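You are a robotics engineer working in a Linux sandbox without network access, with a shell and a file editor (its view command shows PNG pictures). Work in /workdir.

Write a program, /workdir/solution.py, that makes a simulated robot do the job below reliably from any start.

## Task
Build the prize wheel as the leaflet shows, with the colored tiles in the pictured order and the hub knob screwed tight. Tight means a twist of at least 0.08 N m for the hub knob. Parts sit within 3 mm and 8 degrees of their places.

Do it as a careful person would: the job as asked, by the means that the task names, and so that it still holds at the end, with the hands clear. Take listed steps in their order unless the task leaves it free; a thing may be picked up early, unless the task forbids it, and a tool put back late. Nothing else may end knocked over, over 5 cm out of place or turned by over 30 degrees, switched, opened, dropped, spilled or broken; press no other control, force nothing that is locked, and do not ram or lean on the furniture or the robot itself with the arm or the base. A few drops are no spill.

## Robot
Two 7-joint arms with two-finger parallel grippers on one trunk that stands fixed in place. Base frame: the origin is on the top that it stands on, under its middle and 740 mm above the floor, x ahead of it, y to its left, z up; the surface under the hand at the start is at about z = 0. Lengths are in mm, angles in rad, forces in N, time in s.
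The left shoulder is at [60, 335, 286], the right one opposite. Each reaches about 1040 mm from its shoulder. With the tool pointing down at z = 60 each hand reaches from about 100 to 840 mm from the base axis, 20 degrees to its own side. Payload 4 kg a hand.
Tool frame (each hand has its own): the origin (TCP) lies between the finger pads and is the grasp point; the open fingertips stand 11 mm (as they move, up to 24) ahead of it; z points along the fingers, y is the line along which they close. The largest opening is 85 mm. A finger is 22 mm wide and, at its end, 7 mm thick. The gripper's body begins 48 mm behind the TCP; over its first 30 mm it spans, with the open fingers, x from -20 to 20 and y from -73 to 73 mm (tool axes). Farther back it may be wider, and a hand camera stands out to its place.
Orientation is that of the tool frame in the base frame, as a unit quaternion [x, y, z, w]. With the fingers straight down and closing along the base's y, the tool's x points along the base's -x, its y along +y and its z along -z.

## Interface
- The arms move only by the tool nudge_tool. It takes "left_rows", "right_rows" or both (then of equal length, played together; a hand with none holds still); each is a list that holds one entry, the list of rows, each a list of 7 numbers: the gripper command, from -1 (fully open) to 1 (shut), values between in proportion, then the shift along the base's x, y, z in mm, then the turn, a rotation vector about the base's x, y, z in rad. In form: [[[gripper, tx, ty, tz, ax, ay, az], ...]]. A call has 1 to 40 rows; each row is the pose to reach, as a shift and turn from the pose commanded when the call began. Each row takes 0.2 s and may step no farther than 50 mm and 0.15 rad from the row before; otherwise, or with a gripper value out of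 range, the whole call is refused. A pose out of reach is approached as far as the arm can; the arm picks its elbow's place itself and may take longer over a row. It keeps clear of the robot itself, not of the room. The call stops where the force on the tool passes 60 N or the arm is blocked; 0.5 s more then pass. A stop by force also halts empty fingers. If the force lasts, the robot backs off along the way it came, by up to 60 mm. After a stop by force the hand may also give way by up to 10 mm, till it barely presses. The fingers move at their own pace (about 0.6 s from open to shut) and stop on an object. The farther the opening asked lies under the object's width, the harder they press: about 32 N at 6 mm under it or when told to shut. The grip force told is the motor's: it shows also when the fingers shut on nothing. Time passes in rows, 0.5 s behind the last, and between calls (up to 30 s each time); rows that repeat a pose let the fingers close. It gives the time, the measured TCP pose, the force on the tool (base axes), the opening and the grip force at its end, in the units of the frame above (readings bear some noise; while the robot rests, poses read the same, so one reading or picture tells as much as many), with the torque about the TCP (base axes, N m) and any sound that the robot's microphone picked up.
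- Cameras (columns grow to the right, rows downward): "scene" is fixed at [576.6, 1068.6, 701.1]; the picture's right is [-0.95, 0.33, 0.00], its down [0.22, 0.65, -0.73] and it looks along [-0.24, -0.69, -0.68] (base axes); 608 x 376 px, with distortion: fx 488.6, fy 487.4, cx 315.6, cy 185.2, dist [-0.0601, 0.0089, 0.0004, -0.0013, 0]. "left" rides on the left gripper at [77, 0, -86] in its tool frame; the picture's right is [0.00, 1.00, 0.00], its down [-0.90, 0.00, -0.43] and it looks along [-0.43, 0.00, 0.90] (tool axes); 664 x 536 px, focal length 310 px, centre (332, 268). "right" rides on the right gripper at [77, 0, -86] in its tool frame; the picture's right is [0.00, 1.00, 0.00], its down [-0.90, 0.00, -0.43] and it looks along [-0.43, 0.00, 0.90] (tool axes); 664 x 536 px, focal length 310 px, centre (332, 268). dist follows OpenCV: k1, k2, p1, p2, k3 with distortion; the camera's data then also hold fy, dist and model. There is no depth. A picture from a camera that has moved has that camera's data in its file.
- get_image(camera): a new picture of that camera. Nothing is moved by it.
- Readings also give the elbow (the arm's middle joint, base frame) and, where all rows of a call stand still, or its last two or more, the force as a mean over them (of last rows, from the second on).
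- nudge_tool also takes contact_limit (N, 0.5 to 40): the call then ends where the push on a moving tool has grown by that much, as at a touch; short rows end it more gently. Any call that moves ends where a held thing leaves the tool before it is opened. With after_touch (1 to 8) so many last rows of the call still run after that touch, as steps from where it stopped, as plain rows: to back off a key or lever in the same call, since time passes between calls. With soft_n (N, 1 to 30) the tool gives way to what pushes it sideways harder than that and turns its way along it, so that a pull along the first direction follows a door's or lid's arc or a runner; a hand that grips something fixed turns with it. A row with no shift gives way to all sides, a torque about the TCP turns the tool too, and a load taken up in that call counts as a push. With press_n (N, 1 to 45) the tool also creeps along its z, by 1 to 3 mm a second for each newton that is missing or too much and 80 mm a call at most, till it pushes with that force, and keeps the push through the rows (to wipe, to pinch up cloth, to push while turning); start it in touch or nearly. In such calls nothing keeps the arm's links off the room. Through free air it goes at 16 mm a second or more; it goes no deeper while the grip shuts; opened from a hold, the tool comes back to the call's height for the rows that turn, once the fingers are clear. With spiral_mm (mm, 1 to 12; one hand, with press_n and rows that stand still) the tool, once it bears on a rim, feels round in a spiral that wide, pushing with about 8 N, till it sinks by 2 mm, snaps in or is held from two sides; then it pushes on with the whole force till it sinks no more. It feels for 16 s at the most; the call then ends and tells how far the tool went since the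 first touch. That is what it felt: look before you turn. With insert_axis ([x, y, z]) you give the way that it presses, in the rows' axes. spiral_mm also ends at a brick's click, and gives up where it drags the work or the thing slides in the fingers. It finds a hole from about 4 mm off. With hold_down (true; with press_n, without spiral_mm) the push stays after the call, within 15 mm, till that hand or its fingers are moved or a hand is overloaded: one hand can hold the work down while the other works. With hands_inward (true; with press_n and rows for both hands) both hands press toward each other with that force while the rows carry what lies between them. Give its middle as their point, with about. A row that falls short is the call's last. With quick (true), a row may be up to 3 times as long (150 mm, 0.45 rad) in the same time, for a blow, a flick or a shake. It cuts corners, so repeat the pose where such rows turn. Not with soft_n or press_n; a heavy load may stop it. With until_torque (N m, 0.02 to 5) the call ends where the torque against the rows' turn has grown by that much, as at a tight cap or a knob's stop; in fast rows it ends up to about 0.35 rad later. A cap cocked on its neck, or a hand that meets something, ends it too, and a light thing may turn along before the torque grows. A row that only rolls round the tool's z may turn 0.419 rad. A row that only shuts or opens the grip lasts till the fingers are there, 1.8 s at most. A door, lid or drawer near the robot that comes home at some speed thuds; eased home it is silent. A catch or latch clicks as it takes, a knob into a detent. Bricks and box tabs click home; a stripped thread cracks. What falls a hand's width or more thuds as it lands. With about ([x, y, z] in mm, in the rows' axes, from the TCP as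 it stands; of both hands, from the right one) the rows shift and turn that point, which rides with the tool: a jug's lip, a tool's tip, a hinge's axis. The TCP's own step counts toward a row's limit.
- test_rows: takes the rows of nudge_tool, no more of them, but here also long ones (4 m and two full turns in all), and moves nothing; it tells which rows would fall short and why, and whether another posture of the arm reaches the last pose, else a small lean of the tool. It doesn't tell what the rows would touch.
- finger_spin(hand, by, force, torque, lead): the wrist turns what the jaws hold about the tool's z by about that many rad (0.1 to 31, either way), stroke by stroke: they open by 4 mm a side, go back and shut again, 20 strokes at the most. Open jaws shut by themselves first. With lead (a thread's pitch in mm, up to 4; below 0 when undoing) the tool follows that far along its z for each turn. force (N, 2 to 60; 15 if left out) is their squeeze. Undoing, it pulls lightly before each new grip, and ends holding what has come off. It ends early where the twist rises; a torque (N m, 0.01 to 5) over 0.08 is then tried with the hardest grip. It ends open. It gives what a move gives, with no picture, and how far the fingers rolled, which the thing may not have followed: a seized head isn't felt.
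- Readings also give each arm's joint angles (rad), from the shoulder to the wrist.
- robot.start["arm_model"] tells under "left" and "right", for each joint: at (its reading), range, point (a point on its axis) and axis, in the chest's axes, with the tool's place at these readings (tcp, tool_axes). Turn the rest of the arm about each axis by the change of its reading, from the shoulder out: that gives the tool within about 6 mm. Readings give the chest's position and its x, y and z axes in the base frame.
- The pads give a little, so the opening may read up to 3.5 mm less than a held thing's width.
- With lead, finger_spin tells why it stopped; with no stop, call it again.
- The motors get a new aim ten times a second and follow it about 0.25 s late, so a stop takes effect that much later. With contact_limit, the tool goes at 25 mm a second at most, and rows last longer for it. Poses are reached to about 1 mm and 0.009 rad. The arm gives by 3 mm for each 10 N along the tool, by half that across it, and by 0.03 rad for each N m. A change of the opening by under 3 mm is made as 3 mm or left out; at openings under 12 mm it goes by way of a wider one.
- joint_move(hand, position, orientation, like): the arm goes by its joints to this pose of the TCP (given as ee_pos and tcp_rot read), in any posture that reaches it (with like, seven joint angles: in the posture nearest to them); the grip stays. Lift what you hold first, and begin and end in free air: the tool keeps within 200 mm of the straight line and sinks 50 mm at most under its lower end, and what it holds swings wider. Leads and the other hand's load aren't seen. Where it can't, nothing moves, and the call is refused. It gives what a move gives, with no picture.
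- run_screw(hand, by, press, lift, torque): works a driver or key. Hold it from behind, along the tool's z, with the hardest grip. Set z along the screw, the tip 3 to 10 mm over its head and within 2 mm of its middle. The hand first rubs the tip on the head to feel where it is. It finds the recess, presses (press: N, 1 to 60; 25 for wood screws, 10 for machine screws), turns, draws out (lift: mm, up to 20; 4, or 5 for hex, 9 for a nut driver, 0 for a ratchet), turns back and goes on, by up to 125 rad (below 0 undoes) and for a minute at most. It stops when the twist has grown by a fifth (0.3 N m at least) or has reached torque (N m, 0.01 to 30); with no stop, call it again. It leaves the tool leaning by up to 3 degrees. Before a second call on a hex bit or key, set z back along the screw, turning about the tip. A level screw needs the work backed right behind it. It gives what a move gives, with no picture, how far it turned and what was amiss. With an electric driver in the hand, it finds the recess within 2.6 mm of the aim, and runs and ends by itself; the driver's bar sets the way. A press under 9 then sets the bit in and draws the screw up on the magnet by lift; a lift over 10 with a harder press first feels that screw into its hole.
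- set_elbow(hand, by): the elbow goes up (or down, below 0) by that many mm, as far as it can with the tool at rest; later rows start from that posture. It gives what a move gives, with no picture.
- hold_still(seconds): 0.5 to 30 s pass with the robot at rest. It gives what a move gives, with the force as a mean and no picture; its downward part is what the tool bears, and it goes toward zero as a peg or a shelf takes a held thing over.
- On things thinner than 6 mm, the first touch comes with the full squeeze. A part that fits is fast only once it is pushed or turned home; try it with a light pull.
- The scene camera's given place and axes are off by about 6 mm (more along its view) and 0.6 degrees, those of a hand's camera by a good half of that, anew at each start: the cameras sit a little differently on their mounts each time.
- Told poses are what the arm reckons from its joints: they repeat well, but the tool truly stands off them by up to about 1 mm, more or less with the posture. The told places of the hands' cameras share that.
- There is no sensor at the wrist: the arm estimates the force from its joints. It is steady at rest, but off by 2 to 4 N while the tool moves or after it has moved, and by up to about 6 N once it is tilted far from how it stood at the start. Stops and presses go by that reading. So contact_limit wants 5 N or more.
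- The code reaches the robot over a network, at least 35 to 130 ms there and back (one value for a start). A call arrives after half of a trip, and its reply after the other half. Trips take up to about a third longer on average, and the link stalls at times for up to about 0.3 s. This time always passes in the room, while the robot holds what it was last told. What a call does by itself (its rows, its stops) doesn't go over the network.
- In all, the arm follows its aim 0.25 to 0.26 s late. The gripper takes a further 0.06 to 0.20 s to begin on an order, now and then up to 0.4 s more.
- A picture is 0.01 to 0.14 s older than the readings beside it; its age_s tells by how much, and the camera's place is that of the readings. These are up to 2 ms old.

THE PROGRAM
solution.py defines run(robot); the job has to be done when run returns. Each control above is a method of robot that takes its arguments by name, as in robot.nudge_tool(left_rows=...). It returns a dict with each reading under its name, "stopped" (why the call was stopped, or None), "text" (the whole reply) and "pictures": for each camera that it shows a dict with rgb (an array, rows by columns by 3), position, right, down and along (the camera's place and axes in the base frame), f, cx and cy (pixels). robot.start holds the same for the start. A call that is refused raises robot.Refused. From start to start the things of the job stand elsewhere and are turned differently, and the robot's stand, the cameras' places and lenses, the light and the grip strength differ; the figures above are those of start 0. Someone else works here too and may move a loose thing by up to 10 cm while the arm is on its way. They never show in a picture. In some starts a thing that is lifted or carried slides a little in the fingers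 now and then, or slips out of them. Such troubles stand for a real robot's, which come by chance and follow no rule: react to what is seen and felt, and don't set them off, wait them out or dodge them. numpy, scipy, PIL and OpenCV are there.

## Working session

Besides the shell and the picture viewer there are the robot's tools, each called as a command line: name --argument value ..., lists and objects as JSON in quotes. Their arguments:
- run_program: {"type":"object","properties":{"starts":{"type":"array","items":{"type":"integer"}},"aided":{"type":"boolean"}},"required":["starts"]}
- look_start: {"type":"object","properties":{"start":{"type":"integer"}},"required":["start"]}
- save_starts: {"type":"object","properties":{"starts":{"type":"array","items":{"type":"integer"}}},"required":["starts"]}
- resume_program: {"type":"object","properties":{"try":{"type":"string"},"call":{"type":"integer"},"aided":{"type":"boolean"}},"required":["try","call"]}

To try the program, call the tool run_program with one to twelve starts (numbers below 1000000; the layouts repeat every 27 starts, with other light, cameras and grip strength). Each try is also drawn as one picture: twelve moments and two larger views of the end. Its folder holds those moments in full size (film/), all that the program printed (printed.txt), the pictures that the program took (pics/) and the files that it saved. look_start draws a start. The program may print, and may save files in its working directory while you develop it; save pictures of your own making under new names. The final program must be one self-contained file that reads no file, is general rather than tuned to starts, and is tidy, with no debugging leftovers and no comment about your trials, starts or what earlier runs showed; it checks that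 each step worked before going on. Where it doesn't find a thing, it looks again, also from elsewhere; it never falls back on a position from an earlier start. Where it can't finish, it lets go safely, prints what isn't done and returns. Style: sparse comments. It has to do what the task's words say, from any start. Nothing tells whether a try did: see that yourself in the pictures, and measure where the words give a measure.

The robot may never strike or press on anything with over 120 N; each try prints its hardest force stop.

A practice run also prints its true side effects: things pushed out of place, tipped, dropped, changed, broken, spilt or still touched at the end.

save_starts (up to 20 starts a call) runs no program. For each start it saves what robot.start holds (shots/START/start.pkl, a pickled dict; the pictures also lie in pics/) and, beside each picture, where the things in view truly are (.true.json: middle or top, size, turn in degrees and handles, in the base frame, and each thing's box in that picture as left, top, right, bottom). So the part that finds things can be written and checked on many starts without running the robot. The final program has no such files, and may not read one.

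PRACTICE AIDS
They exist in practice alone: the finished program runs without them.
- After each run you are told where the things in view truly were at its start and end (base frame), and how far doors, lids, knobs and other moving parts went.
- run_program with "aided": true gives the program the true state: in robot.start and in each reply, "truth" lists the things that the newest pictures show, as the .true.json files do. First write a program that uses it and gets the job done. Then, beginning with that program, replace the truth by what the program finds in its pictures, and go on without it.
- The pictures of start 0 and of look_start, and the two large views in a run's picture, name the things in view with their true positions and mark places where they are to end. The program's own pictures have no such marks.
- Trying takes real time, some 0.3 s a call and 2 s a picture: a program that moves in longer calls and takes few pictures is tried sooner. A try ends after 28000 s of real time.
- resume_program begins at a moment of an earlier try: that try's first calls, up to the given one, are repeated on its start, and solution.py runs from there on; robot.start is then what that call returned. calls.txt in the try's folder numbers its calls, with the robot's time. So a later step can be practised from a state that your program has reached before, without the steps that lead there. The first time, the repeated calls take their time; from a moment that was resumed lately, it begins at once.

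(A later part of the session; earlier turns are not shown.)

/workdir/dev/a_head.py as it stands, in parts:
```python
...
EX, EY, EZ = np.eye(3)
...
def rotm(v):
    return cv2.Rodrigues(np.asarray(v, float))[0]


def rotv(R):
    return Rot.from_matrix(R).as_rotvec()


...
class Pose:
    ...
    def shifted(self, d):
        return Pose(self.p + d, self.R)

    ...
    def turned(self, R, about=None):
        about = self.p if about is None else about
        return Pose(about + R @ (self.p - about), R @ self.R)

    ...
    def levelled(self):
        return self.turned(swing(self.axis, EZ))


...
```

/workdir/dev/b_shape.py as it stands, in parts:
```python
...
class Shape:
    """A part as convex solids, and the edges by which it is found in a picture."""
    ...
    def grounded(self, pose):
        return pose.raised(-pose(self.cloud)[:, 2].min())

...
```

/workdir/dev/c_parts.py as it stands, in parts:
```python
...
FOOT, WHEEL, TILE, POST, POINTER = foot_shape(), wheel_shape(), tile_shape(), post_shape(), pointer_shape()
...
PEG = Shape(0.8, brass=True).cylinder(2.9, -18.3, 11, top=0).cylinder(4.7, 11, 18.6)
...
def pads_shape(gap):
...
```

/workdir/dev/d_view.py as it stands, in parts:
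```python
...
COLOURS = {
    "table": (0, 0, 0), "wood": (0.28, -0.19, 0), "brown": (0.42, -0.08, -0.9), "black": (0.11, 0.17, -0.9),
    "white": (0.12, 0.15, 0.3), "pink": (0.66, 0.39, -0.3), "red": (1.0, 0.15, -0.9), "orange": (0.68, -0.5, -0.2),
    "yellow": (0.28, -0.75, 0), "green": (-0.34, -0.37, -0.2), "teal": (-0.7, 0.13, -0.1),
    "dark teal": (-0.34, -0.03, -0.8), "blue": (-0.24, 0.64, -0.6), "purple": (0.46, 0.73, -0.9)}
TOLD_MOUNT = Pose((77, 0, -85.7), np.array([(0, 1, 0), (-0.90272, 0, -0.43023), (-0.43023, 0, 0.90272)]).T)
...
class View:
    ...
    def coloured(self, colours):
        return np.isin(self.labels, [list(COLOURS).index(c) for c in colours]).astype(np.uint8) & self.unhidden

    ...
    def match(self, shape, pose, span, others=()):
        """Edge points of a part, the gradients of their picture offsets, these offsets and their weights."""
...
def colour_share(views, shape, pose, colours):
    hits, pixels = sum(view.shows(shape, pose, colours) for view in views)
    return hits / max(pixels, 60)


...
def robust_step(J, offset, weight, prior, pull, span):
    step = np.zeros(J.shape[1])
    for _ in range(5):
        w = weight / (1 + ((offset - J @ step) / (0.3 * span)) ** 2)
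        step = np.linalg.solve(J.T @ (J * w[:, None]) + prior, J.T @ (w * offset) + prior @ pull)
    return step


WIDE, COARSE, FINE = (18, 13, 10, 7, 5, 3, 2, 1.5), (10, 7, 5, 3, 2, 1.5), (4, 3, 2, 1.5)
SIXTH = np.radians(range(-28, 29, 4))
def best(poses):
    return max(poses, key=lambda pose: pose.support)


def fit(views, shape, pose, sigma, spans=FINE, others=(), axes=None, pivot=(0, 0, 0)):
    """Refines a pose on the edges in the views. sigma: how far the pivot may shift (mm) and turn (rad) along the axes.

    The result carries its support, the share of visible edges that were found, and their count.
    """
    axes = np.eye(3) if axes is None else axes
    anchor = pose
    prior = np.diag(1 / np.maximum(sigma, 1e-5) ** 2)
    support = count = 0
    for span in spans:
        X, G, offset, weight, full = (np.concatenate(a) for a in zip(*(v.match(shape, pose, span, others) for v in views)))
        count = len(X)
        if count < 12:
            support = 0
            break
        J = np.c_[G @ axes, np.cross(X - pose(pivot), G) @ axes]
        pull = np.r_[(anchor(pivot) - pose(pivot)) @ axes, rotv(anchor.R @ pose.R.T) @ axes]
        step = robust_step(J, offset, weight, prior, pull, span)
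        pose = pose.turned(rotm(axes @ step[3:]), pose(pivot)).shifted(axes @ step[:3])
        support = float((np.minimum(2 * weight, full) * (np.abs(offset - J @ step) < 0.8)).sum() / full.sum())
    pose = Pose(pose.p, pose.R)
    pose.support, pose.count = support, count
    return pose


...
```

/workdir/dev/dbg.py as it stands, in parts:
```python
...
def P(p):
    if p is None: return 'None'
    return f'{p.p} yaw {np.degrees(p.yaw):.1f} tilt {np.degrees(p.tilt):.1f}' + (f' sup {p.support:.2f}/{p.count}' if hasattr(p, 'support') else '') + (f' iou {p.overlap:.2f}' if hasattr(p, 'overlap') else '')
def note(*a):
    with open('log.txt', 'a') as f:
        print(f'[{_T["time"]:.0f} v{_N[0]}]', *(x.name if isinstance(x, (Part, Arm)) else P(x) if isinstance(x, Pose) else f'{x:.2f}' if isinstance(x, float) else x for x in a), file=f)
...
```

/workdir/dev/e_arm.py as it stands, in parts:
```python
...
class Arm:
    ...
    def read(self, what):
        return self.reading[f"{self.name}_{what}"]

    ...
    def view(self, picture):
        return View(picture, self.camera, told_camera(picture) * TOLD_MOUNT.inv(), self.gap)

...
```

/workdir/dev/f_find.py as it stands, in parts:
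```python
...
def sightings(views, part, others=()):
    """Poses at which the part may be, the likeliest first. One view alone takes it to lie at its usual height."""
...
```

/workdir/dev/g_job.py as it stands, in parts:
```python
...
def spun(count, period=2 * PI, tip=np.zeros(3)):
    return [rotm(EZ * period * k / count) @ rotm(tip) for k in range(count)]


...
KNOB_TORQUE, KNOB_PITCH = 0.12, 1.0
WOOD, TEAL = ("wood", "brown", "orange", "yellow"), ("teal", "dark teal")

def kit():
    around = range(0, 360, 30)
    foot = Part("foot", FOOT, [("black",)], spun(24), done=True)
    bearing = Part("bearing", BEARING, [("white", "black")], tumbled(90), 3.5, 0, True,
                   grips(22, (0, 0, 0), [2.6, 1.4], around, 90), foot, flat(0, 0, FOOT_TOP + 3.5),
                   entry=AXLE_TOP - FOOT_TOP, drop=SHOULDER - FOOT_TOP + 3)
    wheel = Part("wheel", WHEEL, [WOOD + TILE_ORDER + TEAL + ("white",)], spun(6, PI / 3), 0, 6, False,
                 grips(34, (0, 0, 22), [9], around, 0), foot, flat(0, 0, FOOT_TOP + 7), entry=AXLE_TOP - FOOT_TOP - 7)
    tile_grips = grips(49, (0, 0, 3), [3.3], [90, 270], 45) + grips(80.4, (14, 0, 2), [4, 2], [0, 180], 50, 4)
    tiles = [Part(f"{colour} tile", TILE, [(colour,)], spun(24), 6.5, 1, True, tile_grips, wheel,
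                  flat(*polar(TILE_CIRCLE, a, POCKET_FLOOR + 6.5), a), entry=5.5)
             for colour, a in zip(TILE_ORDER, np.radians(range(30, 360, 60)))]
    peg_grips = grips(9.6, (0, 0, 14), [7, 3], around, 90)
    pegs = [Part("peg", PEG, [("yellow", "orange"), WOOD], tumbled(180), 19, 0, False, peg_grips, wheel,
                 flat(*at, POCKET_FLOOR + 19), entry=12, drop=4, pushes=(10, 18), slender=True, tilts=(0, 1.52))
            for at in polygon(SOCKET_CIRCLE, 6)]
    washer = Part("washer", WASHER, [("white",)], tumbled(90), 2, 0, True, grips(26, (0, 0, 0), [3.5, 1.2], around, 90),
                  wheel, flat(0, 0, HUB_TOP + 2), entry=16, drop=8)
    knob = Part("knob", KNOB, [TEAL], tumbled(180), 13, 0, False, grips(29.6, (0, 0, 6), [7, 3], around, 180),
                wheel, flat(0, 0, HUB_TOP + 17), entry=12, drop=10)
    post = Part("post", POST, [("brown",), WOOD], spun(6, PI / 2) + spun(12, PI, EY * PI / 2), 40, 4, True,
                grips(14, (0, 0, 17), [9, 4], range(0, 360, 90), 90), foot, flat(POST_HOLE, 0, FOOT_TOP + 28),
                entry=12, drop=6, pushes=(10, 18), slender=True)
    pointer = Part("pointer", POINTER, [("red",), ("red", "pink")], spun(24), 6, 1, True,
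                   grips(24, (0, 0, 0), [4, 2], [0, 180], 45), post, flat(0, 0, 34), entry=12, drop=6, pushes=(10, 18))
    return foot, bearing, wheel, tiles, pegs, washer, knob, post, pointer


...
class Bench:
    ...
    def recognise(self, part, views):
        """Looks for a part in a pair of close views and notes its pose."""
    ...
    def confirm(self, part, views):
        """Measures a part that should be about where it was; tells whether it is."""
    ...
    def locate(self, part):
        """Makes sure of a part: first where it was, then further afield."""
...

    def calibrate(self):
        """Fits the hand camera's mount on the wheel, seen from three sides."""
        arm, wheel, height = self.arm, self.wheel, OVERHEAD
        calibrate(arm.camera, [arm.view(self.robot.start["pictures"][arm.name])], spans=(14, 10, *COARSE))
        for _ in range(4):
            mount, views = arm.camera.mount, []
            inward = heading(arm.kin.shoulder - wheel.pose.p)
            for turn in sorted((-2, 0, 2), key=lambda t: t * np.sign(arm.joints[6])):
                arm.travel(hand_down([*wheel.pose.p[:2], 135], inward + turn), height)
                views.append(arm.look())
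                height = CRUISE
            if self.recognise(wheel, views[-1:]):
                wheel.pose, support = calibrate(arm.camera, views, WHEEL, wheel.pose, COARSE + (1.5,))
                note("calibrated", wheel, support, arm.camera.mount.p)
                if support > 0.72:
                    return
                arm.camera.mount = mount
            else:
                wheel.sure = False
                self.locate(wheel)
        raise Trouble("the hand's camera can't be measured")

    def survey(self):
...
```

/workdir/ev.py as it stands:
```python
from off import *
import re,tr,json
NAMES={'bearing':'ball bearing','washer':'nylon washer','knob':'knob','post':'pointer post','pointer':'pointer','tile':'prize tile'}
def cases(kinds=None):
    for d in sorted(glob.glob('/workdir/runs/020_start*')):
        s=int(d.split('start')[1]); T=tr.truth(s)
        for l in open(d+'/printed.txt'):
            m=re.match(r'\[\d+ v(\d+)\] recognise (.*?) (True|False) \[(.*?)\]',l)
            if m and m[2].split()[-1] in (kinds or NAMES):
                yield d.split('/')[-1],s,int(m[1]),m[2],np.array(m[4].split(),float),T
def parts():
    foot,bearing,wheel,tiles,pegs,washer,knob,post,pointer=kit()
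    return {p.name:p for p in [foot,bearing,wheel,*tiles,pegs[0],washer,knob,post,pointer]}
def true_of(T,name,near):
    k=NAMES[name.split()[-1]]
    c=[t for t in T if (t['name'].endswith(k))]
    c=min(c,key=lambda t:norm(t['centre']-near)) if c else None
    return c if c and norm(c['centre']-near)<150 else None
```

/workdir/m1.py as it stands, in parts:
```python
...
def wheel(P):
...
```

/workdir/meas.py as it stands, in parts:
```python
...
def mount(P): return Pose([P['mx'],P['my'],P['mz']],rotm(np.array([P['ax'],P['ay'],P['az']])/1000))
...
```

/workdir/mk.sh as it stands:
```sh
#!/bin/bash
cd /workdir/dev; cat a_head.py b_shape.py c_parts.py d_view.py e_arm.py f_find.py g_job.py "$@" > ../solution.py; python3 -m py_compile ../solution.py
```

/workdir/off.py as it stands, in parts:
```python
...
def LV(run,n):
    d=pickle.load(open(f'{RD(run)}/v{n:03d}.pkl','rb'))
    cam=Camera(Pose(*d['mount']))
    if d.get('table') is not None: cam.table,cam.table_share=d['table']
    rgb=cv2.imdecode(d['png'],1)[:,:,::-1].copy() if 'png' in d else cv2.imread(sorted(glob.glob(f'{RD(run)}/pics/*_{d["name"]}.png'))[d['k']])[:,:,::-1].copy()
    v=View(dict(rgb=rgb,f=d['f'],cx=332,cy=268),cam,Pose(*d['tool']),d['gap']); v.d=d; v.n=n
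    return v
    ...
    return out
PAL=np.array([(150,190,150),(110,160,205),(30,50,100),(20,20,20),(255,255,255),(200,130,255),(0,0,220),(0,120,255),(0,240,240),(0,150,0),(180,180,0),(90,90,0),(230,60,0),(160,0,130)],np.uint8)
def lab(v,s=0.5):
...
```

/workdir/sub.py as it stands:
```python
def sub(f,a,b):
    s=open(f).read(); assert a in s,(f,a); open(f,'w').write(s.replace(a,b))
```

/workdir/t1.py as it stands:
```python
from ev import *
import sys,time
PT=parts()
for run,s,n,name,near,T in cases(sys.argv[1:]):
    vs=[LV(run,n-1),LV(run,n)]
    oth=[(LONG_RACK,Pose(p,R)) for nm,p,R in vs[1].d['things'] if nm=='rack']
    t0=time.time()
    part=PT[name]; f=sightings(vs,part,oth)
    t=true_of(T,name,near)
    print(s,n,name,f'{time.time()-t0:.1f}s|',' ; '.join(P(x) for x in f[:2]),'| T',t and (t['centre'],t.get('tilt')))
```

```bash
cd /workdir; python3 - <<'E'
from sub import sub
g='dev/g_job.py'
sub('dev/d_view.py','''"dark teal": (-0.34, -0.03, -0.8), "blue": (-0.24, 0.64, -0.6), "purple": (0.46, 0.73, -0.9)}''','''"dark teal": (-0.34, -0.03, -0.8), "blue": (-0.24, 0.64, -0.6), "purple": (0.46, 0.73, -0.9),
    "pale orange": (0.6, -0.22, -0.1)}''')
sub(g,'''WOOD, TEAL = ("wood", "brown", "orange", "yellow"), ("teal", "dark teal")''','''WOOD, TEAL = ("wood", "brown", "orange", "pale orange", "yellow"), ("teal", "dark teal")''')
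sub(g,'''TILE, [(colour,)], spun(24)''','''TILE, [(colour, f"pale {colour}")], spun(24)''')
sub('dev/d_view.py','''[list(COLOURS).index(c) for c in colours]''','''[i for i, name in enumerate(COLOURS) if name in colours]''')
sub('off.py','(160,0,130)]','(160,0,130),(100,170,255)]')
E
python3 t1.py tile post | grep "orange\|post" | cut -c1-200
cat > t3.py <<'E'
from off import *
K=kit(); pegs=K[4]
for n in (55,62,63):
    v=LV('025',n)
    th=[(nm,Pose(p,R)) for nm,p,R in v.d['things']]
    W=[p for nm,p in th if nm=='wheel'][0]
    W=fit([v],WHEEL,W,[5,5,.8,.005,.005,.15],COARSE)
    print([f"{colour_share([v],PEG,W*peg.seat,('yellow','orange')):.2f}/{colour_share([v],PEG,W*peg.seat,('yellow','orange','pale orange')):.2f}" for peg in pegs])
E
python3 t3.py; grep -n "calibrated\|TROUBLE" runs/020_start19/printed.txt | head; grep -h calibrated runs/020_start*/printed.txt | cut -c1-150
```

```text
1 9 post 0.4s| [ 509.95 -159.66   43.23] yaw 45.9 tilt 0.0 sup 0.81/457 iou 0.81 | T None
1 11 post 0.4s| [ 510.15 -159.8    42.89] yaw 46.7 tilt 0.0 sup 0.84/454 iou 0.81 | T None
1 15 orange tile 0.4s| [284.29  37.67   6.59] yaw 32.6 tilt 0.0 sup 0.68/382 iou 0.91 | T ([286.0, 37.0, 7.0], 0)
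10 9 post 0.4s| [ 511.34 -160.57   39.54] yaw 45.7 tilt 0.0 sup 0.58/458 iou 0.83 | T ([511.0, -160.0, 44.0], 0)
10 11 post 0.4s| [ 511.03 -160.83   43.06] yaw 46.8 tilt 0.0 sup 0.74/455 iou 0.80 | T ([511.0, -160.0, 44.0], 0)
10 15 orange tile 0.3s| [283.81  25.41   6.37] yaw 19.1 tilt 0.0 sup 0.60/369 iou 0.90 | T ([284.0, 26.0, 7.0], 0)
11 16 post 0.3s| [231.24 439.88  43.52] yaw 45.2 tilt 0.0 sup 0.79/479 iou 0.80 | T ([231.0, 440.0, 44.0], 0)
18 10 post 0.3s| [230.93 440.12  44.62] yaw 43.9 tilt 0.0 sup 0.91/479 iou 0.86 | T None
18 14 orange tile 0.4s| [ 83.97 166.76   6.38] yaw 138.2 tilt 0.0 sup 0.76/366 iou 0.91 | T ([85.0, 166.0, 7.0], 0)
21 9 post 0.8s| [231.43 441.19  43.43] yaw 45.4 tilt 0.0 sup 0.83/460 iou 0.72 ; [ 54.42 197.01   2.81] yaw 170.5 tilt 81.7 sup 0.30/526 iou 0.48 | T None
21 15 orange tile 0.3s| [ 62.05 196.97   6.38] yaw 103.5 tilt 0.0 sup 0.86/353 iou 0.93 | T ([62.0, 197.0, 7.0], 0)
25 12 post 0.3s| [230.83 440.59  43.2 ] yaw 46.3 tilt 0.0 sup 0.82/423 iou 0.83 | T None
25 14 post 0.3s| [230.64 440.46  43.48] yaw 46.4 tilt 0.0 sup 0.84/420 iou 0.83 | T None
25 24 orange tile 0.3s| [ 29.34 194.33   6.18] yaw 152.3 tilt 0.0 sup 0.78/378 iou 0.90 | T ([30.0, 194.0, 7.0], 0)
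3 12 post 0.4s| [231.86 441.15  42.12] yaw 44.3 tilt 0.2 sup 0.87/467 iou 0.82 | T None
3 20 orange tile 0.3s| [ 35.65 199.21   6.03] yaw 146.1 tilt 0.0 sup 0.71/384 iou 0.89 | T ([36.0, 199.0, 7.0], 0)
4 10 post 0.3s| [231.52 440.22  43.45] yaw 43.5 tilt 0.0 sup 0.91/467 iou 0.86 | T None
4 16 orange tile 0.3s| [ 53.77 181.88   6.23] yaw 150.3 tilt 0.0 sup 0.82/374 iou 0.87 | T ([54.0, 182.0, 7.0], 0)
8 10 post 0.3s| [231.47 441.05  43.1 ] yaw 45.4 tilt 0.0 sup 0.79/473 iou 0.83 | T None
8 16 orange tile 0.3s| [ 40.68 163.18   6.29] yaw 143.1 tilt 0.0 sup 0.78/330 iou 0.91 | T ([41.0, 164.0, 7.0], 0)
8 18 orange tile 0.3s| [ 40.84 163.9    6.23] yaw 142.2 tilt 0.0 sup 0.75/383 iou 0.77 | T ([41.0, 164.0, 7.0], 0)
['0.61/0.65', '0.04/0.04', '0.73/0.74', '0.71/0.71', '0.66/0.66', '0.65/0.66']
['0.73/0.76', '0.03/0.04', '0.74/0.75', '0.72/0.74', '0.34/0.34', '0.00/0.00']
['0.70/0.74', '0.09/0.10', '0.68/0.69', '0.68/0.70', '0.47/0.47', '0.00/0.00']
2:[28 v3] calibrated wheel 0.59 [ 76.54   3.52 -76.48]
4:[44 v6] calibrated wheel 0.57 [ 76.53   2.65 -76.68]
6:[61 v9] calibrated wheel 0.59 [ 76.54   3.46 -76.42]
8:[78 v12] calibrated wheel 0.60 [ 76.47   3.7  -76.55]
9:[78 v12] TROUBLE the hand's camera can't be measured
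[27 v3] calibrated wheel 0.93 [ 77.49  -2.65 -83.73]
[28 v3] calibrated wheel 0.85 [ 75.82   0.64 -87.55]
[20 v3] calibrated wheel 0.90 [ 77.28   2.85 -92.7 ]
[20 v3] calibrated wheel 0.94 [ 78.36   0.97 -85.41]
[28 v3] calibrated wheel 0.59 [ 76.54   3.52 -76.48]
[44 v6] calibrated wheel 0.57 [ 76.53   2.65 -76.68]
[61 v9] calibrated wheel 0.59 [ 76.54   3.46 -76.42]
[78 v12] calibrated wheel 0.60 [ 76.47   3.7  -76.55]
[20 v3] calibrated wheel 0.93 [ 74.38   1.38 -89.55]
[20 v3] calibrated wheel 0.91 [ 80.93   0.81 -91.93]
[19 v3] calibrated wheel 0.87 [ 77.88   2.75 -85.85]
[19 v3] calibrated wheel 0.82 [ 76.93   4.87 -83.09]
[19 v3] calibrated wheel 0.93 [ 78.73   0.59 -87.72]
```

```bash
cd /workdir; cat > t2.py <<'E'
from ev import *
import time
for s in (19,4,10,11,21):
  vs=[LV(f'020_start{s}',n) for n in (1,2,3)]
  cam=vs[0].camera
  for v in vs: v.camera=cam
  m0=cam.mount; wheel=kit()[2]
  W=[Pose(p,R) for nm,p,R in LV(f'020_start{s}',4).d['things'] if nm=='wheel'][0]
  for name,m in [('pads',m0),('told',TOLD_MOUNT)]+[(f'told{d}',TOLD_MOUNT*Pose((0,0,d))) for d in (-6,6)]:
    cam.mount=m; t=time.time()
    w=fit(vs[-1:],WHEEL,W.levelled(),[5,5,.1,0,0,.2],COARSE)
    p,sup=calibrate(cam,vs,WHEEL,w,WIDE)
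    print(s,name,m.p,'->',cam.mount.p,np.degrees(rotv(cam.mount.R@TOLD_MOUNT.R.T)),f'{sup:.2f}',p.p,f'{time.time()-t:.1f}')
E
python3 t2.py
```

```text
19 pads [ 75.62   0.16 -79.51] -> [ 72.1    2.45 -76.41] [ 0.04 -0.03 -0.1 ] 0.91 [ 591.25 -504.83   -0.01] 0.3
19 told [ 77.    0.  -85.7] -> [ 76.54   3.42 -76.48] [-0.43 -1.21  2.13] 0.59 [ 591.18 -505.15    1.93] 0.4
19 told-6 [ 79.58   0.   -91.12] -> [ 76.66   2.28 -77.66] [-0.52 -1.23  1.56] 0.57 [ 591.18 -505.07    3.17] 0.3
19 told6 [ 74.42   0.   -80.28] -> [ 72.1    2.45 -76.41] [ 0.04 -0.03 -0.1 ] 0.91 [ 591.25 -504.83   -0.01] 0.4
4 pads [ 80.49   1.78 -86.61] -> [ 80.09   4.62 -83.49] [-0.02 -0.9   1.33] 0.67 [575.72 514.42   1.93] 0.3
4 told [ 77.    0.  -85.7] -> [ 76.5    5.12 -82.97] [0.42 0.04 0.35] 0.93 [575.74 514.39  -0.08] 0.3
4 told-6 [ 79.58   0.   -91.12] -> [ 80.55   4.69 -83.49] [-0.07 -1.02  1.51] 0.64 [575.72 514.42   2.14] 0.3
4 told6 [ 74.42   0.   -80.28] -> [ 76.5    5.12 -82.97] [0.42 0.04 0.35] 0.93 [575.74 514.39  -0.09] 0.3
10 pads [ 76.22   0.58 -87.13] -> [ 75.81   0.63 -87.56] [0.18 0.27 0.31] 0.85 [ 536.81 -470.41    0.  ] 0.3
10 told [ 77.    0.  -85.7] -> [ 75.81   0.63 -87.56] [0.18 0.27 0.31] 0.85 [ 536.81 -470.41    0.  ] 0.3
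10 told-6 [ 79.58   0.   -91.12] -> [ 75.81   0.63 -87.56] [0.18 0.27 0.31] 0.85 [ 536.81 -470.41    0.  ] 0.3
10 told6 [ 74.42   0.   -80.28] -> [ 75.81   0.63 -87.56] [0.18 0.27 0.31] 0.85 [ 536.81 -470.41    0.  ] 0.3
11 pads [ 77.78   2.97 -92.18] -> [ 77.27   2.85 -92.71] [0.16 0.38 0.28] 0.90 [588.13 471.08  -0.26] 0.3
11 told [ 77.    0.  -85.7] -> [ 77.27   2.84 -92.71] [0.16 0.38 0.28] 0.90 [588.13 471.08  -0.26] 0.3
11 told-6 [ 79.58   0.   -91.12] -> [ 77.27   2.85 -92.71] [0.16 0.38 0.28] 0.90 [588.13 471.08  -0.26] 0.3
11 told6 [ 74.42   0.   -80.28] -> [ 77.27   2.85 -92.71] [0.16 0.38 0.28] 0.90 [588.13 471.08  -0.26] 0.3
21 pads [ 74.53   1.52 -89.44] -> [ 74.38   1.37 -89.56] [-0.02  0.01 -0.09] 0.93 [560.82 482.14  -0.25] 0.3
21 told [ 77.    0.  -85.7] -> [ 74.38   1.37 -89.56] [-0.02  0.01 -0.09] 0.93 [560.82 482.14  -0.25] 0.3
21 told-6 [ 79.58   0.   -91.12] -> [ 74.38   1.37 -89.56] [-0.02  0.01 -0.09] 0.93 [560.82 482.14  -0.25] 0.3
21 told6 [ 74.42   0.   -80.28] -> [ 74.38   1.37 -89.56] [-0.02  0.01 -0.09] 0.93 [560.82 482.14  -0.25] 0.3
```

```bash
cd /workdir; python3 - <<'E'
from sub import sub
g='dev/g_job.py'
s=open('dev/d_view.py').read()
i=s.index('def calibrate(')
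s=s[:i]+'''def fit_mount(views, mount, pose):
    """Fits the hand camera's mount to the finger pads and to the wheel, which lies level in the views."""
    prior = np.diag(1 / np.array([5, 5, 5, 0.008, 0.008, 0.008, 20, 20, 2, 0.3]) ** 2)
    camera = views[0].camera
    camera.mount = mount
    pose = fit(views[-1:], WHEEL, pose, [5, 5, 0.1, 0, 0, 0.2], COARSE)
    for span in (*WIDE, 1.5):
        rows = []
        for v in views:
            hand = v.hand
            for shape, at, moves in ((pads_shape(v.gap), v.tool, 0), (WHEEL, pose, 1)):
                v.hand = hand if moves else Shape()
                X, G, offset, weight, full = v.match(shape, at, span)
                J = np.c_[-G @ v.tool.R, -np.cross(X - v.cam.p, G) @ v.tool.R, moves * G, moves * np.cross(X - at.p, G)[:, 2]]
                rows.append((J, offset, weight, full))
        J, offset, weight, full = (np.concatenate(a) for a in zip(*rows))
        pull = np.r_[TOLD_MOUNT.p - camera.mount.p, rotv(TOLD_MOUNT.R @ camera.mount.R.T), 0, 0, 0, 0]
        step = robust_step(J, offset, weight, prior, pull, span)
        camera.mount = camera.mount.turned(rotm(step[3:6])).shifted(step[:3])
        pose = pose.turned(rotm(EZ * step[9])).shifted(step[6:9])
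    mount, camera.mount = camera.mount, TOLD_MOUNT
    mount.support = agreement(offset - J @ step, weight, full)
    return mount

'''
s=s.replace('''        support = float((np.minimum(2 * weight, full) * (np.abs(offset - J @ step) < 0.8)).sum() / full.sum())
    pose = Pose(pose.p, pose.R)''','''        support = agreement(offset - J @ step, weight, full)
    pose = Pose(pose.p, pose.R)''')
s=s.replace('''WIDE, COARSE, FINE =''','''def agreement(residual, weight, full):
    return float((np.minimum(2 * weight, full) * (np.abs(residual) < 0.8)).sum() / full.sum())


WIDE, COARSE, FINE =''')
open('dev/d_view.py','w').write(s.rstrip('\n')+'\n\n')
sub(g,'''        calibrate(arm.camera, [arm.view(self.robot.start["pictures"][arm.name])], spans=(14, 10, *COARSE))
        for _ in range(4):
            mount, views = arm.camera.mount, []
''','''        guesses = [TOLD_MOUNT * Pose(shift) for shift in product((-3, 3), (-3, 3), (-7, 0, 7))]
        for _ in range(4):
            views = []
''')
sub(g,'''            if self.recognise(wheel, views[-1:]):
                wheel.pose, support = calibrate(arm.camera, views, WHEEL, wheel.pose, COARSE + (1.5,))
                note("calibrated", wheel, support, arm.camera.mount.p)
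                if support > 0.72:
                    return
                arm.camera.mount = mount
            else:
                wheel.sure = False
                self.locate(wheel)
''','''            if self.recognise(wheel, views[-1:]):
                mount = best(fit_mount(views, guess, wheel.pose.levelled()) for guess in guesses)
                note("calibrated", mount)
                if mount.support > 0.72:
                    arm.camera.mount = mount
                    self.confirm(wheel, views)
                    return
            else:
                wheel.sure = False
                self.locate(wheel)
''')
sub('dev/dbg.py',"f' sup {p.support:.2f}/{p.count}' if","f' sup {p.support:.2f}/{getattr(p, \"count\", 0)}' if")
E
cat > t2.py <<'E'
from ev import *
import time
for s in (19,4,1,3):
  vs=[LV(f'020_start{s}' ,n) for n in (1,2,3)]
  cam=vs[0].camera
  for v in vs: v.camera=cam
  cam.mount=TOLD_MOUNT; wheel=kit()[2]
  f=sightings(vs[-1:],wheel)
  W=fit(vs[-1:],WHEEL,f[0],[5,5,2,.05,.05,.2],COARSE)
  print(s,P(W),[f'{fit_mount(vs,TOLD_MOUNT*Pose(d),W.levelled()).support:.2f}' for d in product((-3, 3), (-3, 3), (-7, 0, 7))])
E
python3 t2.py
```

```text
19 [ 589.39 -510.26    9.32] yaw 8.7 tilt 0.2 sup 0.94/793 ['0.27', '0.34', '0.59', '0.57', '0.59', '0.59', '0.36', '0.31', '0.91', '0.72', '0.75', '0.91']
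4 [578.68 513.76   2.49] yaw 37.8 tilt 0.3 sup 0.95/787 ['0.61', '0.70', '0.67', '0.61', '0.66', '0.50', '0.77', '0.93', '0.93', '0.80', '0.93', '0.93']
1 [ 592.41 -477.27    1.88] yaw 18.8 tilt 0.4 sup 0.96/795 ['0.94', '0.94', '0.89', '0.78', '0.94', '0.94', '0.94', '0.74', '0.56', '0.94', '0.75', '0.46']
3 [620.11 461.21  -0.18] yaw 54.4 tilt 0.2 sup 0.88/791 ['0.69', '0.76', '0.72', '0.69', '0.87', '0.34', '0.88', '0.88', '0.88', '0.88', '0.88', '0.88']
```

```bash
cd /workdir; python3 - <<'E'
from sub import sub
g='dev/g_job.py'
sub(g,'''        guesses = [TOLD_MOUNT * Pose(shift) for shift in product((-3, 3), (-3, 3), (-7, 0, 7))]
''','')
sub(g,'''                mount = best(fit_mount(views, guess, wheel.pose.levelled()) for guess in guesses)
''','''                wheel.pose, mount = WHEEL.grounded(wheel.pose.levelled()), TOLD_MOUNT
                for _ in range(2):
                    shifts = [(0, 0, 0), *product((-3, 3), (-3, 3), (-6, 0, 6))]
                    mount = best(fit_mount(views, mount * Pose(shift), wheel.pose) for shift in shifts)
''')
E
cat > t2.py <<'E'
from ev import *
import time
for s in (19,4):
  vs=[LV(f'020_start{s}' ,n) for n in (1,2,3)]
  cam=vs[0].camera
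  for v in vs: v.camera=cam
  cam.mount=TOLD_MOUNT; wheel=kit()[2]
  f=sightings(vs[-1:],wheel)
  W=WHEEL.grounded(fit(vs[-1:],WHEEL,f[0],[5,5,2,.05,.05,.2],COARSE).levelled())
  m=TOLD_MOUNT
  for _ in range(2):
    r=[fit_mount(vs,m*Pose(d),W) for d in [(0, 0, 0), *product((-3, 3), (-3, 3), (-6, 0, 6))]]; m=best(r)
    print(s,[f'{x.support:.2f}' for x in r])
E
python3 t2.py; ./mk.sh dbg.py; echo runs/025_start0/ck254.pkl > /dev/null; cat resume.txt
```

```text
19 ['0.59', '0.24', '0.29', '0.59', '0.24', '0.59', '0.59', '0.24', '0.35', '0.91', '0.22', '0.76', '0.91']
19 ['0.91', '0.59', '0.87', '0.81', '0.91', '0.91', '0.81', '0.54', '0.50', '0.83', '0.91', '0.91', '0.49']
4 ['0.93', '0.77', '0.66', '0.65', '0.69', '0.66', '0.40', '0.79', '0.93', '0.93', '0.93', '0.93', '0.93']
4 ['0.93', '0.80', '0.93', '0.93', '0.93', '0.93', '0.93', '0.93', '0.79', '0.85', '0.93', '0.93', '0.93']
/workdir/runs/025_start0/ck254.pkl
```

resume_program --try "025_start0" --call 254

```text
start 0: the program ran to its end; ended at 954 s after 331 calls; force stops 0; side effects: none; picture: runs/029_start0/film.png
truly, at the start (base frame, mm): prize wheel foot middle [359.0, 322.0, 36.0], turned -147.0 degrees; ball bearing middle [427.0, 662.0, 19.0], turned -135.0 degrees; wooden wheel middle [587.0, 496.0, 16.0], turned -135.0 degrees; prize tile middle [274.0, 154.0, 7.0], turned -134.0 degrees; brass peg middle [470.0, 647.0, 27.0], turned -135.0 degrees; prize tile middle [144.0, 273.0, 7.0], turned -152.0 degrees; brass peg middle [442.0, 619.0, 27.0], turned -135.0 degrees; prize tile middle [103.0, 104.0, 7.0], turned -122.0 degrees; brass peg middle [414.0, 590.0, 27.0], turned -135.0 degrees; prize tile middle [187.0, 53.0, 7.0], turned -113.0 degrees;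 brass peg middle [385.0, 562.0, 27.0], turned -135.0 degrees; prize tile middle [193.0, 186.0, 7.0], turned -147.0 degrees; brass peg middle [357.0, 534.0, 27.0], turned -135.0 degrees; prize tile middle [28.0, 210.0, 7.0], turned -120.0 degrees; brass peg middle [329.0, 506.0, 27.0], turned -135.0 degrees; nylon washer middle [391.0, 627.0, 17.0], turned -135.0 degrees
truly, at the end (base frame, mm): prize wheel foot middle [359.0, 322.0, 36.0], turned -147.0 degrees; wooden wheel middle [388.0, 341.0, 41.0], turned -146.0 degrees; prize tile middle [363.0, 288.0, 37.0], turned -26.0 degrees; brass peg middle [305.0, 381.0, 49.0], turned -146.0 degrees; prize tile middle [422.0, 292.0, 37.0], turned 34.0 degrees; brass peg middle [381.0, 433.0, 49.0], turned -145.0 degrees; prize tile middle [447.0, 345.0, 37.0], turned 94.0 degrees; brass peg middle [465.0, 393.0, 49.0], turned -175.0 degrees; prize tile middle [414.0, 394.0, 37.0], turned 154.0 degrees; brass peg middle [471.0, 300.0, 49.0], turned -177.0 degrees; prize tile middle [355.0, 390.0, 37.0], turned -146.0 degrees; brass peg middle [395.0, 249.0, 49.0], turned -177.0 degrees; prize tile middle [330.0, 336.0, 37.0], turned -86.0 degrees; brass peg middle [312.0, 289.0, 49.0], turned -147.0 degrees; nylon washer middle [388.0, 341.0, 59.0], turned -153.0 degrees; pointer post middle [282.0, 273.0, 46.0], turned -147.0 degrees
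Stopped: the pointer can't be taken up.
Not in place: pointer.
```

```bash
cd /workdir; grep -v "confirm" runs/029_start0/log.txt | cut -c1-200
```

```text
[0 v0] CHECKPOINT 254 peg
[0 v0] plan peg 2.60 [ 0.    0.   31.29] yaw -30.0 tilt 180.0 9.60
[339 v3] taken peg [328.42 505.29  25.81] yaw 45.0 tilt 0.2 sup 0.74/51 [ 0.2   0.22 -0.12]
[343 v4] held peg 0.60 0.61 [-0.06 -0.19 -0.43] [ 0.16 -0.   -0.  ]
[345 v5] held peg 0.63 0.63 [-0.08 -0.18 -0.64] [ 0.12 -0.    0.  ]
[349 v5] touch peg [ 0.27  0.07 -1.2 ] [-1.2, -0.9, 1.1]
[351 v5] press peg 10 [ 0.77 -0.43 -4.5 ] [-1.3, -1.4, 10.3]
[351 v6] held peg 0.69 0.72 [-0.03 -0.12 -0.86] [0.07 0.   0.  ]
[351 v6] in peg True [ 0.3  -0.58 -4.37] yaw -0.2 tilt 0.1
[358 v8] inspect peg 0.70 0.66 [-0.7   0.19 -2.29] 0.12
[358 v8] CHECKPOINT 278 peg
[358 v8] plan peg 2.63 [ 0.    0.   31.29] yaw 60.0 tilt 180.0 9.60
[368 v11] taken peg [356.85 533.72  25.86] yaw 44.8 tilt 0.0 sup 0.63/51 [-0.22  0.09 -0.52]
[373 v12] held peg 0.75 0.82 [-0.06 -0.08 -0.17] [0.12 0.   0.  ]
[374 v13] held peg 0.81 0.79 [-0.07 -0.03 -0.14] [ 0.06 -0.    0.  ]
[379 v13] touch peg [ 0.98  0.6  -1.3 ] [-0.5, -0.4, 2.8]
[381 v13] press peg 10 [ 1.58  0.4  -4.4 ] [-1.9, -0.3, 8.3]
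[381 v14] held peg 0.65 0.67 [-0.03 -0.09 -0.35] [0.06 0.   0.  ]
[381 v14] in peg True [ 1.21  0.18 -4.45] yaw 0.1 tilt 0.1
[387 v16] inspect peg 0.67 0.59 [-0.28  0.28 -1.1 ] 0.18
[387 v16] CHECKPOINT 302 peg
[387 v16] plan peg 2.57 [ 0.    0.   31.29] yaw 90.0 tilt 180.0 9.60
[398 v19] taken peg [385.12 561.87  25.72] yaw 45.0 tilt 0.2 sup 0.69/45 [-0.12  0.11  0.5 ]
[403 v20] held peg 0.34 0.46 [-0.04 -0.44 -0.43] [0.22 0.   0.  ]
[404 v21] held peg 0.44 0.49 [-0.03  0.06 -0.64] [0.01 0.   0.  ]
[409 v21] touch peg [ 0.4   0.84 -1.68] [-1.4, -0.4, 0.9]
[410 v21] press peg 10 [ 0.8   0.34 -3.98] [-2.8, 1.9, 9.6]
[410 v22] held peg 0.67 0.77 [-0.03  0.31 -0.73] [-0.14  0.   -0.  ]
[410 v22] in peg True [ 0.39  0.34 -3.98] yaw -0.2 tilt 0.2
[417 v24] inspect peg 0.73 0.72 [-0.29 -0.66 -2.05] 0.35
[417 v24] CHECKPOINT 326 peg
[417 v24] plan peg 2.63 [ 0.    0.   31.29] yaw 120.0 tilt 180.0 9.60
[426 v27] taken peg [413.58 590.65  25.74] yaw 45.0 tilt 0.4 sup 0.42/45 [ 0.43 -0.07  0.13]
[430 v28] held peg 0.30 0.57 [-0.06  0.42 -1.55] [-0.18  0.   -0.  ]
[433 v29] held peg 0.63 0.63 [-0.04  0.09 -0.19] [ 0.01 -0.    0.  ]
[438 v29] touch peg [ 0.31  0.2  -0.88] [1.0, -1.8, 1.0]
[440 v29] press peg 10 [ 1.01 -0.4  -3.08] [-0.1, -2.8, 8.9]
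[440 v30] held peg 0.38 0.40 [-0.01 -0.07 -0.36] [0.03 0.   0.  ]
[440 v30] in peg False [ 0.88 -0.88 -3.16] yaw -0.2 tilt 0.1
[442 v31] held peg 0.56 0.60 [-0.04  0.05 -0.24] [-0.04 -0.   -0.  ]
[444 v32] held peg 0.42 0.46 [-0.03  0.16 -0.28] [-0.09 -0.   -0.  ]
[448 v32] touch peg [ 0.19  0.38 -1.04] [-0.8, -1.8, 1.4]
[450 v32] press peg 10 [ 0.89  0.08 -2.84] [-1.5, -3.0, 9.6]
[450 v33] held peg 0.42 0.41 [-0.02 -0.13 -0.38] [0.07 0.   0.  ]
[450 v33] in peg False [ 0.58 -0.23 -3.01] yaw -0.1 tilt 0.1
[452 v34] held peg 0.52 0.62 [-0.03  0.32 -0.2 ] [-0.21 -0.   -0.  ]
[454 v35] held peg 0.51 0.59 [-0.02  0.25 -0.23] [-0.18 -0.   -0.  ]
[458 v35] touch peg [-0.03 -0.11 -1.33] [1.8, -3.9, 2.3]
[460 v35] press peg 10 [ 0.67 -0.11 -2.63] [0.4, -3.6, 10.2]
[460 v36] held peg 0.62 0.64 [-0.02 -0.07 -0.39] [ 0.03 -0.    0.  ]
[460 v36] in peg True [ 1.17 -1.61 -2.62] yaw -0.2 tilt 0.4
[467 v38] inspect peg 0.65 0.74 [-0.52  0.21 -0.27] 0.27
[467 v38] CHECKPOINT 366 peg
[467 v38] plan peg 2.61 [ 0.    0.   31.29] yaw 120.0 tilt 180.0 9.60
[475 v41] taken peg [441.62 618.6   25.76] yaw 45.1 tilt 0.3 sup 0.71/48 [-0.   -0.2   0.49]
[480 v42] held peg 0.68 0.65 [-0.04  0.1  -0.79] [-0.04  0.   -0.  ]
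[482 v43] held peg 0.50 0.52 [-0.06  0.12 -0.83] [-0.07 -0.   -0.  ]
[487 v43] touch peg [ 0.63  0.04 -1.22] [-0.2, -0.9, -0.3]
[489 v43] press peg 10 [ 2.13  0.34 -4.52] [-0.4, -1.8, 9.9]
[489 v44] held peg 0.49 0.64 [-0.05 -0.03 -0.99] [-0.01  0.   -0.  ]
[489 v44] in peg True [ 1.53 -1.01 -3.38] yaw -0.1 tilt 0.3
[496 v46] inspect peg 0.74 0.63 [ 0.24 -0.13 -1.2 ] 0.47
[496 v46] CHECKPOINT 390 peg
[496 v46] plan peg 2.63 [ 0.    0.   31.29] yaw 120.0 tilt 180.0 9.60
[506 v49] taken peg [470.4  646.83  25.55] yaw 45.0 tilt 0.0 sup 0.93/44 [-0.25 -0.2   0.16]
[511 v50] held peg 0.77 0.70 [-0.03  0.08 -0.85] [-0.06 -0.   -0.  ]
[513 v51] held peg 0.67 0.67 [-0.04  0.06 -0.99] [-0.05 -0.   -0.  ]
[518 v51] touch peg [ 0.25  0.88 -1.65] [-0.3, -2.3, 1.1]
[519 v51] press peg 10 [ 0.85  0.68 -4.75] [-0.7, -1.4, 8.7]
[519 v52] held peg 0.60 0.64 [-0.01 -0.1  -0.84] [ 0.03  0.   -0.  ]
[519 v52] in peg True [ 0.95 -0.05 -4.93] yaw -0.2 tilt 0.2
[527 v54] inspect peg 0.75 0.82 [-0.02  0.08 -0.51] 0.53
[527 v54] CHECKPOINT 414 washer
[527 v54] plan washer 2.05 [ 0.    0.   22.67] yaw -30.0 tilt 180.0 26
[539 v57] taken washer [390.34 627.22  16.46] yaw 45.5 tilt 9.1 sup 0.20/106 [ 0.25 -0.15  0.33]
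[544 v58] held washer 0.28 0.77 [-0.02  0.14 -0.38] [ 0.05  8.81 -0.  ]
[546 v59] held washer 0.73 0.73 [ 0.01  0.04 -0.  ] [ 0.05 -0.17 -0.01]
[551 v59] touch washer [ 0.68 -0.41  0.81] [-0.1, -1.3, 1.4]
[552 v59] press washer 7 [ 0.78 -0.31  0.61] [-1.1, -1.1, 6.2]
[552 v60] held washer 0.72 0.72 [-0.2   0.05 -0.71] [ 0.02 -0.52 -0.  ]
[552 v60] in washer True [ 0.23 -0.35  0.68] yaw -0.1 tilt 0.0
[559 v62] inspect washer 0.59 0.91 [-0.61  0.15  1.62] 0.68
[559 v62] CHECKPOINT 438 knob
[559 v62] plan knob 0.00 [ 0.    0.   22.62] yaw 30.0 tilt 180.0 29.60
[568 v65] taken knob [359.74 595.49  18.5 ] yaw 44.9 tilt 0.0 sup 0.83/97 [ 0.07 -0.04 -0.05]
[572 v66] held knob 0.82 0.80 [-0.14 -0.02 -0.  ] [-0.02 -0.98  0.  ]
[574 v67] held knob 0.73 0.77 [-0.2  -0.01 -0.05] [-0.01 -1.15 -0.  ]
[578 v67] touch knob [0.42 0.15 8.33] [0.1, -1.6, -1.7]
[579 v67] press knob 7 [-0.08 -0.35  4.63] [-0.5, -3.8, 1.6]
[579 v68] held knob 0.83 0.82 [-0.28 -0.04 -0.07] [-0.04 -1.22 -0.  ]
[579 v68] in knob True [-0.77 -0.17  4.44] yaw -0.2 tilt 0.0
[644 v68]     left finger_spin {'hand': 'left', 'by': 20.0, 'force': 15, 'torque': 0.12, 'lead': 1.0} F [0.8, -0.8, 0.6] gap 43.90 ['fingers rolled: 17.802', 'strokes: 6']
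[716 v68]     left finger_spin {'hand': 'left', 'by': 20.0, 'force': 15, 'torque': 0.12, 'lead': 1.0} F [-1.0, -1.5, 0.6] gap 43.90 ['fingers rolled: 15.533', 'strokes: 6']
[753 v68]     left finger_spin {'hand': 'left', 'by': 20.0, 'force': 15, 'torque': 0.12, 'lead': 1.0} F [0.4, -0.4, 0.5] gap 43.90 ['fingers rolled: 3.822', 'strokes: 4', 'stopped: the twist at the wr
[757 v70] inspect knob 0.63 0.93 [-0.5   0.56 -0.29] 0.25
[757 v70] CHECKPOINT 464 post
[757 v70] plan post 1.15 [-1.33  0.   32.23] yaw 180.0 tilt 175.0 14
[768 v73] taken post [230.97 440.28  43.45] yaw -135.9 tilt 0.1 sup 0.77/109 [ 0.46  0.17 -0.49]
[772 v74] held post 0.75 0.77 [-0.4  -0.07 -0.09] [ 0.08 -0.62  0.09]
[774 v75] held post 0.73 0.75 [ 0.1  -0.05  0.11] [0.07 0.44 0.27]
[778 v75] touch post [ 0.98 -0.15  0.66] [-1.2, -2.5, 0.1]
[780 v75] press post 10 [ 1.18 -0.15  0.66] [-2.1, -2.3, 9.5]
[780 v76] held post 0.61 0.67 [ 2.47 -0.08  1.52] [-0.01  8.02 -0.23]
[780 v76] in post True [-2.81  0.39 -1.03] yaw 0.1 tilt 8.1
[782 v77] held post 0.59 0.76 [-2.66  0.04 -1.4 ] [ 0.01 -8.17  0.48]
[784 v78] held post 0.75 0.77 [-0.1   0.02  0.11] [-0.06  0.01 -0.11]
[788 v78] touch post [0.41 0.1  0.46] [-0.8, 0.2, 1.3]
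[790 v78] press post 10 [0.51 0.1  0.46] [-1.7, 0.5, 7.4]
[790 v79] held post 0.66 0.69 [ 1.49 -0.09  0.93] [ 0.    4.84 -0.44]
[790 v79] in post True [-1.22  0.14 -0.42] yaw 0.8 tilt 4.5
[796 v81] inspect post 0.83 0.80 [-0.14 -0.02 -0.3 ] 0.96
[796 v81] CHECKPOINT 496 pointer
[796 v81] TROUBLE the pointer can't be taken up
[818 v83] recognise pointer True [161.75 381.88  21.62] yaw -140.6 tilt 0.0
[818 v83] TROUBLE the pointer can't be taken up
[834 v85] recognise pointer True [161.82 382.01  21.85] yaw -140.6 tilt 0.0
[834 v85] TROUBLE the pointer can't be taken up
[851 v87] recognise pointer True [161.84 382.01  21.72] yaw -140.6 tilt 0.0
[851 v87] TROUBLE the pointer can't be taken up
[853 v87]     unreachable [270.16 377.89 135.  ] yaw -146.5 tilt 180.0 [-0.7   0.08  0.16  2.47 -0.02  0.6  -2.85] [-0.23  0.09  0.    2.45  0.    0.6   2.79] left hand would fall short: row 21, 22 (r
[860 v89] recognise pointer True [161.5  382.27  21.56] yaw -140.8 tilt 0.0
[860 v89] TROUBLE the pointer can't be taken up
[880 v91] recognise pointer True [161.73 382.04  21.39] yaw -140.6 tilt 0.0
[880 v91] TROUBLE the pointer can't be taken up
[883 v91]     unreachable [198.33 486.28 135.  ] yaw -146.5 tilt 180.0 [-1.26  0.28 -1.2   2.43  0.43  0.66  2.29] [-0.85  0.08  0.    2.47  0.    0.59 -2.87] left hand would fall short: row 21 (row 2
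[893 v93] recognise pointer True [161.54 382.15  21.43] yaw -140.7 tilt 0.0
[893 v93] TROUBLE the pointer can't be taken up
[913 v95] recognise pointer True [161.74 381.85  21.77] yaw -140.6 tilt 0.0
[913 v95] TROUBLE the pointer can't be taken up
[916 v95]     unreachable [198.2  486.15 135.  ] yaw -146.4 tilt 180.0 [-1.31  0.33 -1.29  2.43  0.52  0.69  2.17] [-0.85  0.08  0.    2.47  0.    0.59 -2.87] left hand would fall short: row 21 (row 2
[926 v97] recognise pointer True [161.53 381.51  21.06] yaw -140.7 tilt 0.0
[926 v97] TROUBLE the pointer can't be taken up
[946 v99] recognise pointer True [161.8  381.98  21.41] yaw -140.6 tilt 0.0
[946 v99] TROUBLE the pointer can't be taken up
[949 v99] TROUBLE the pointer can't be taken up
```

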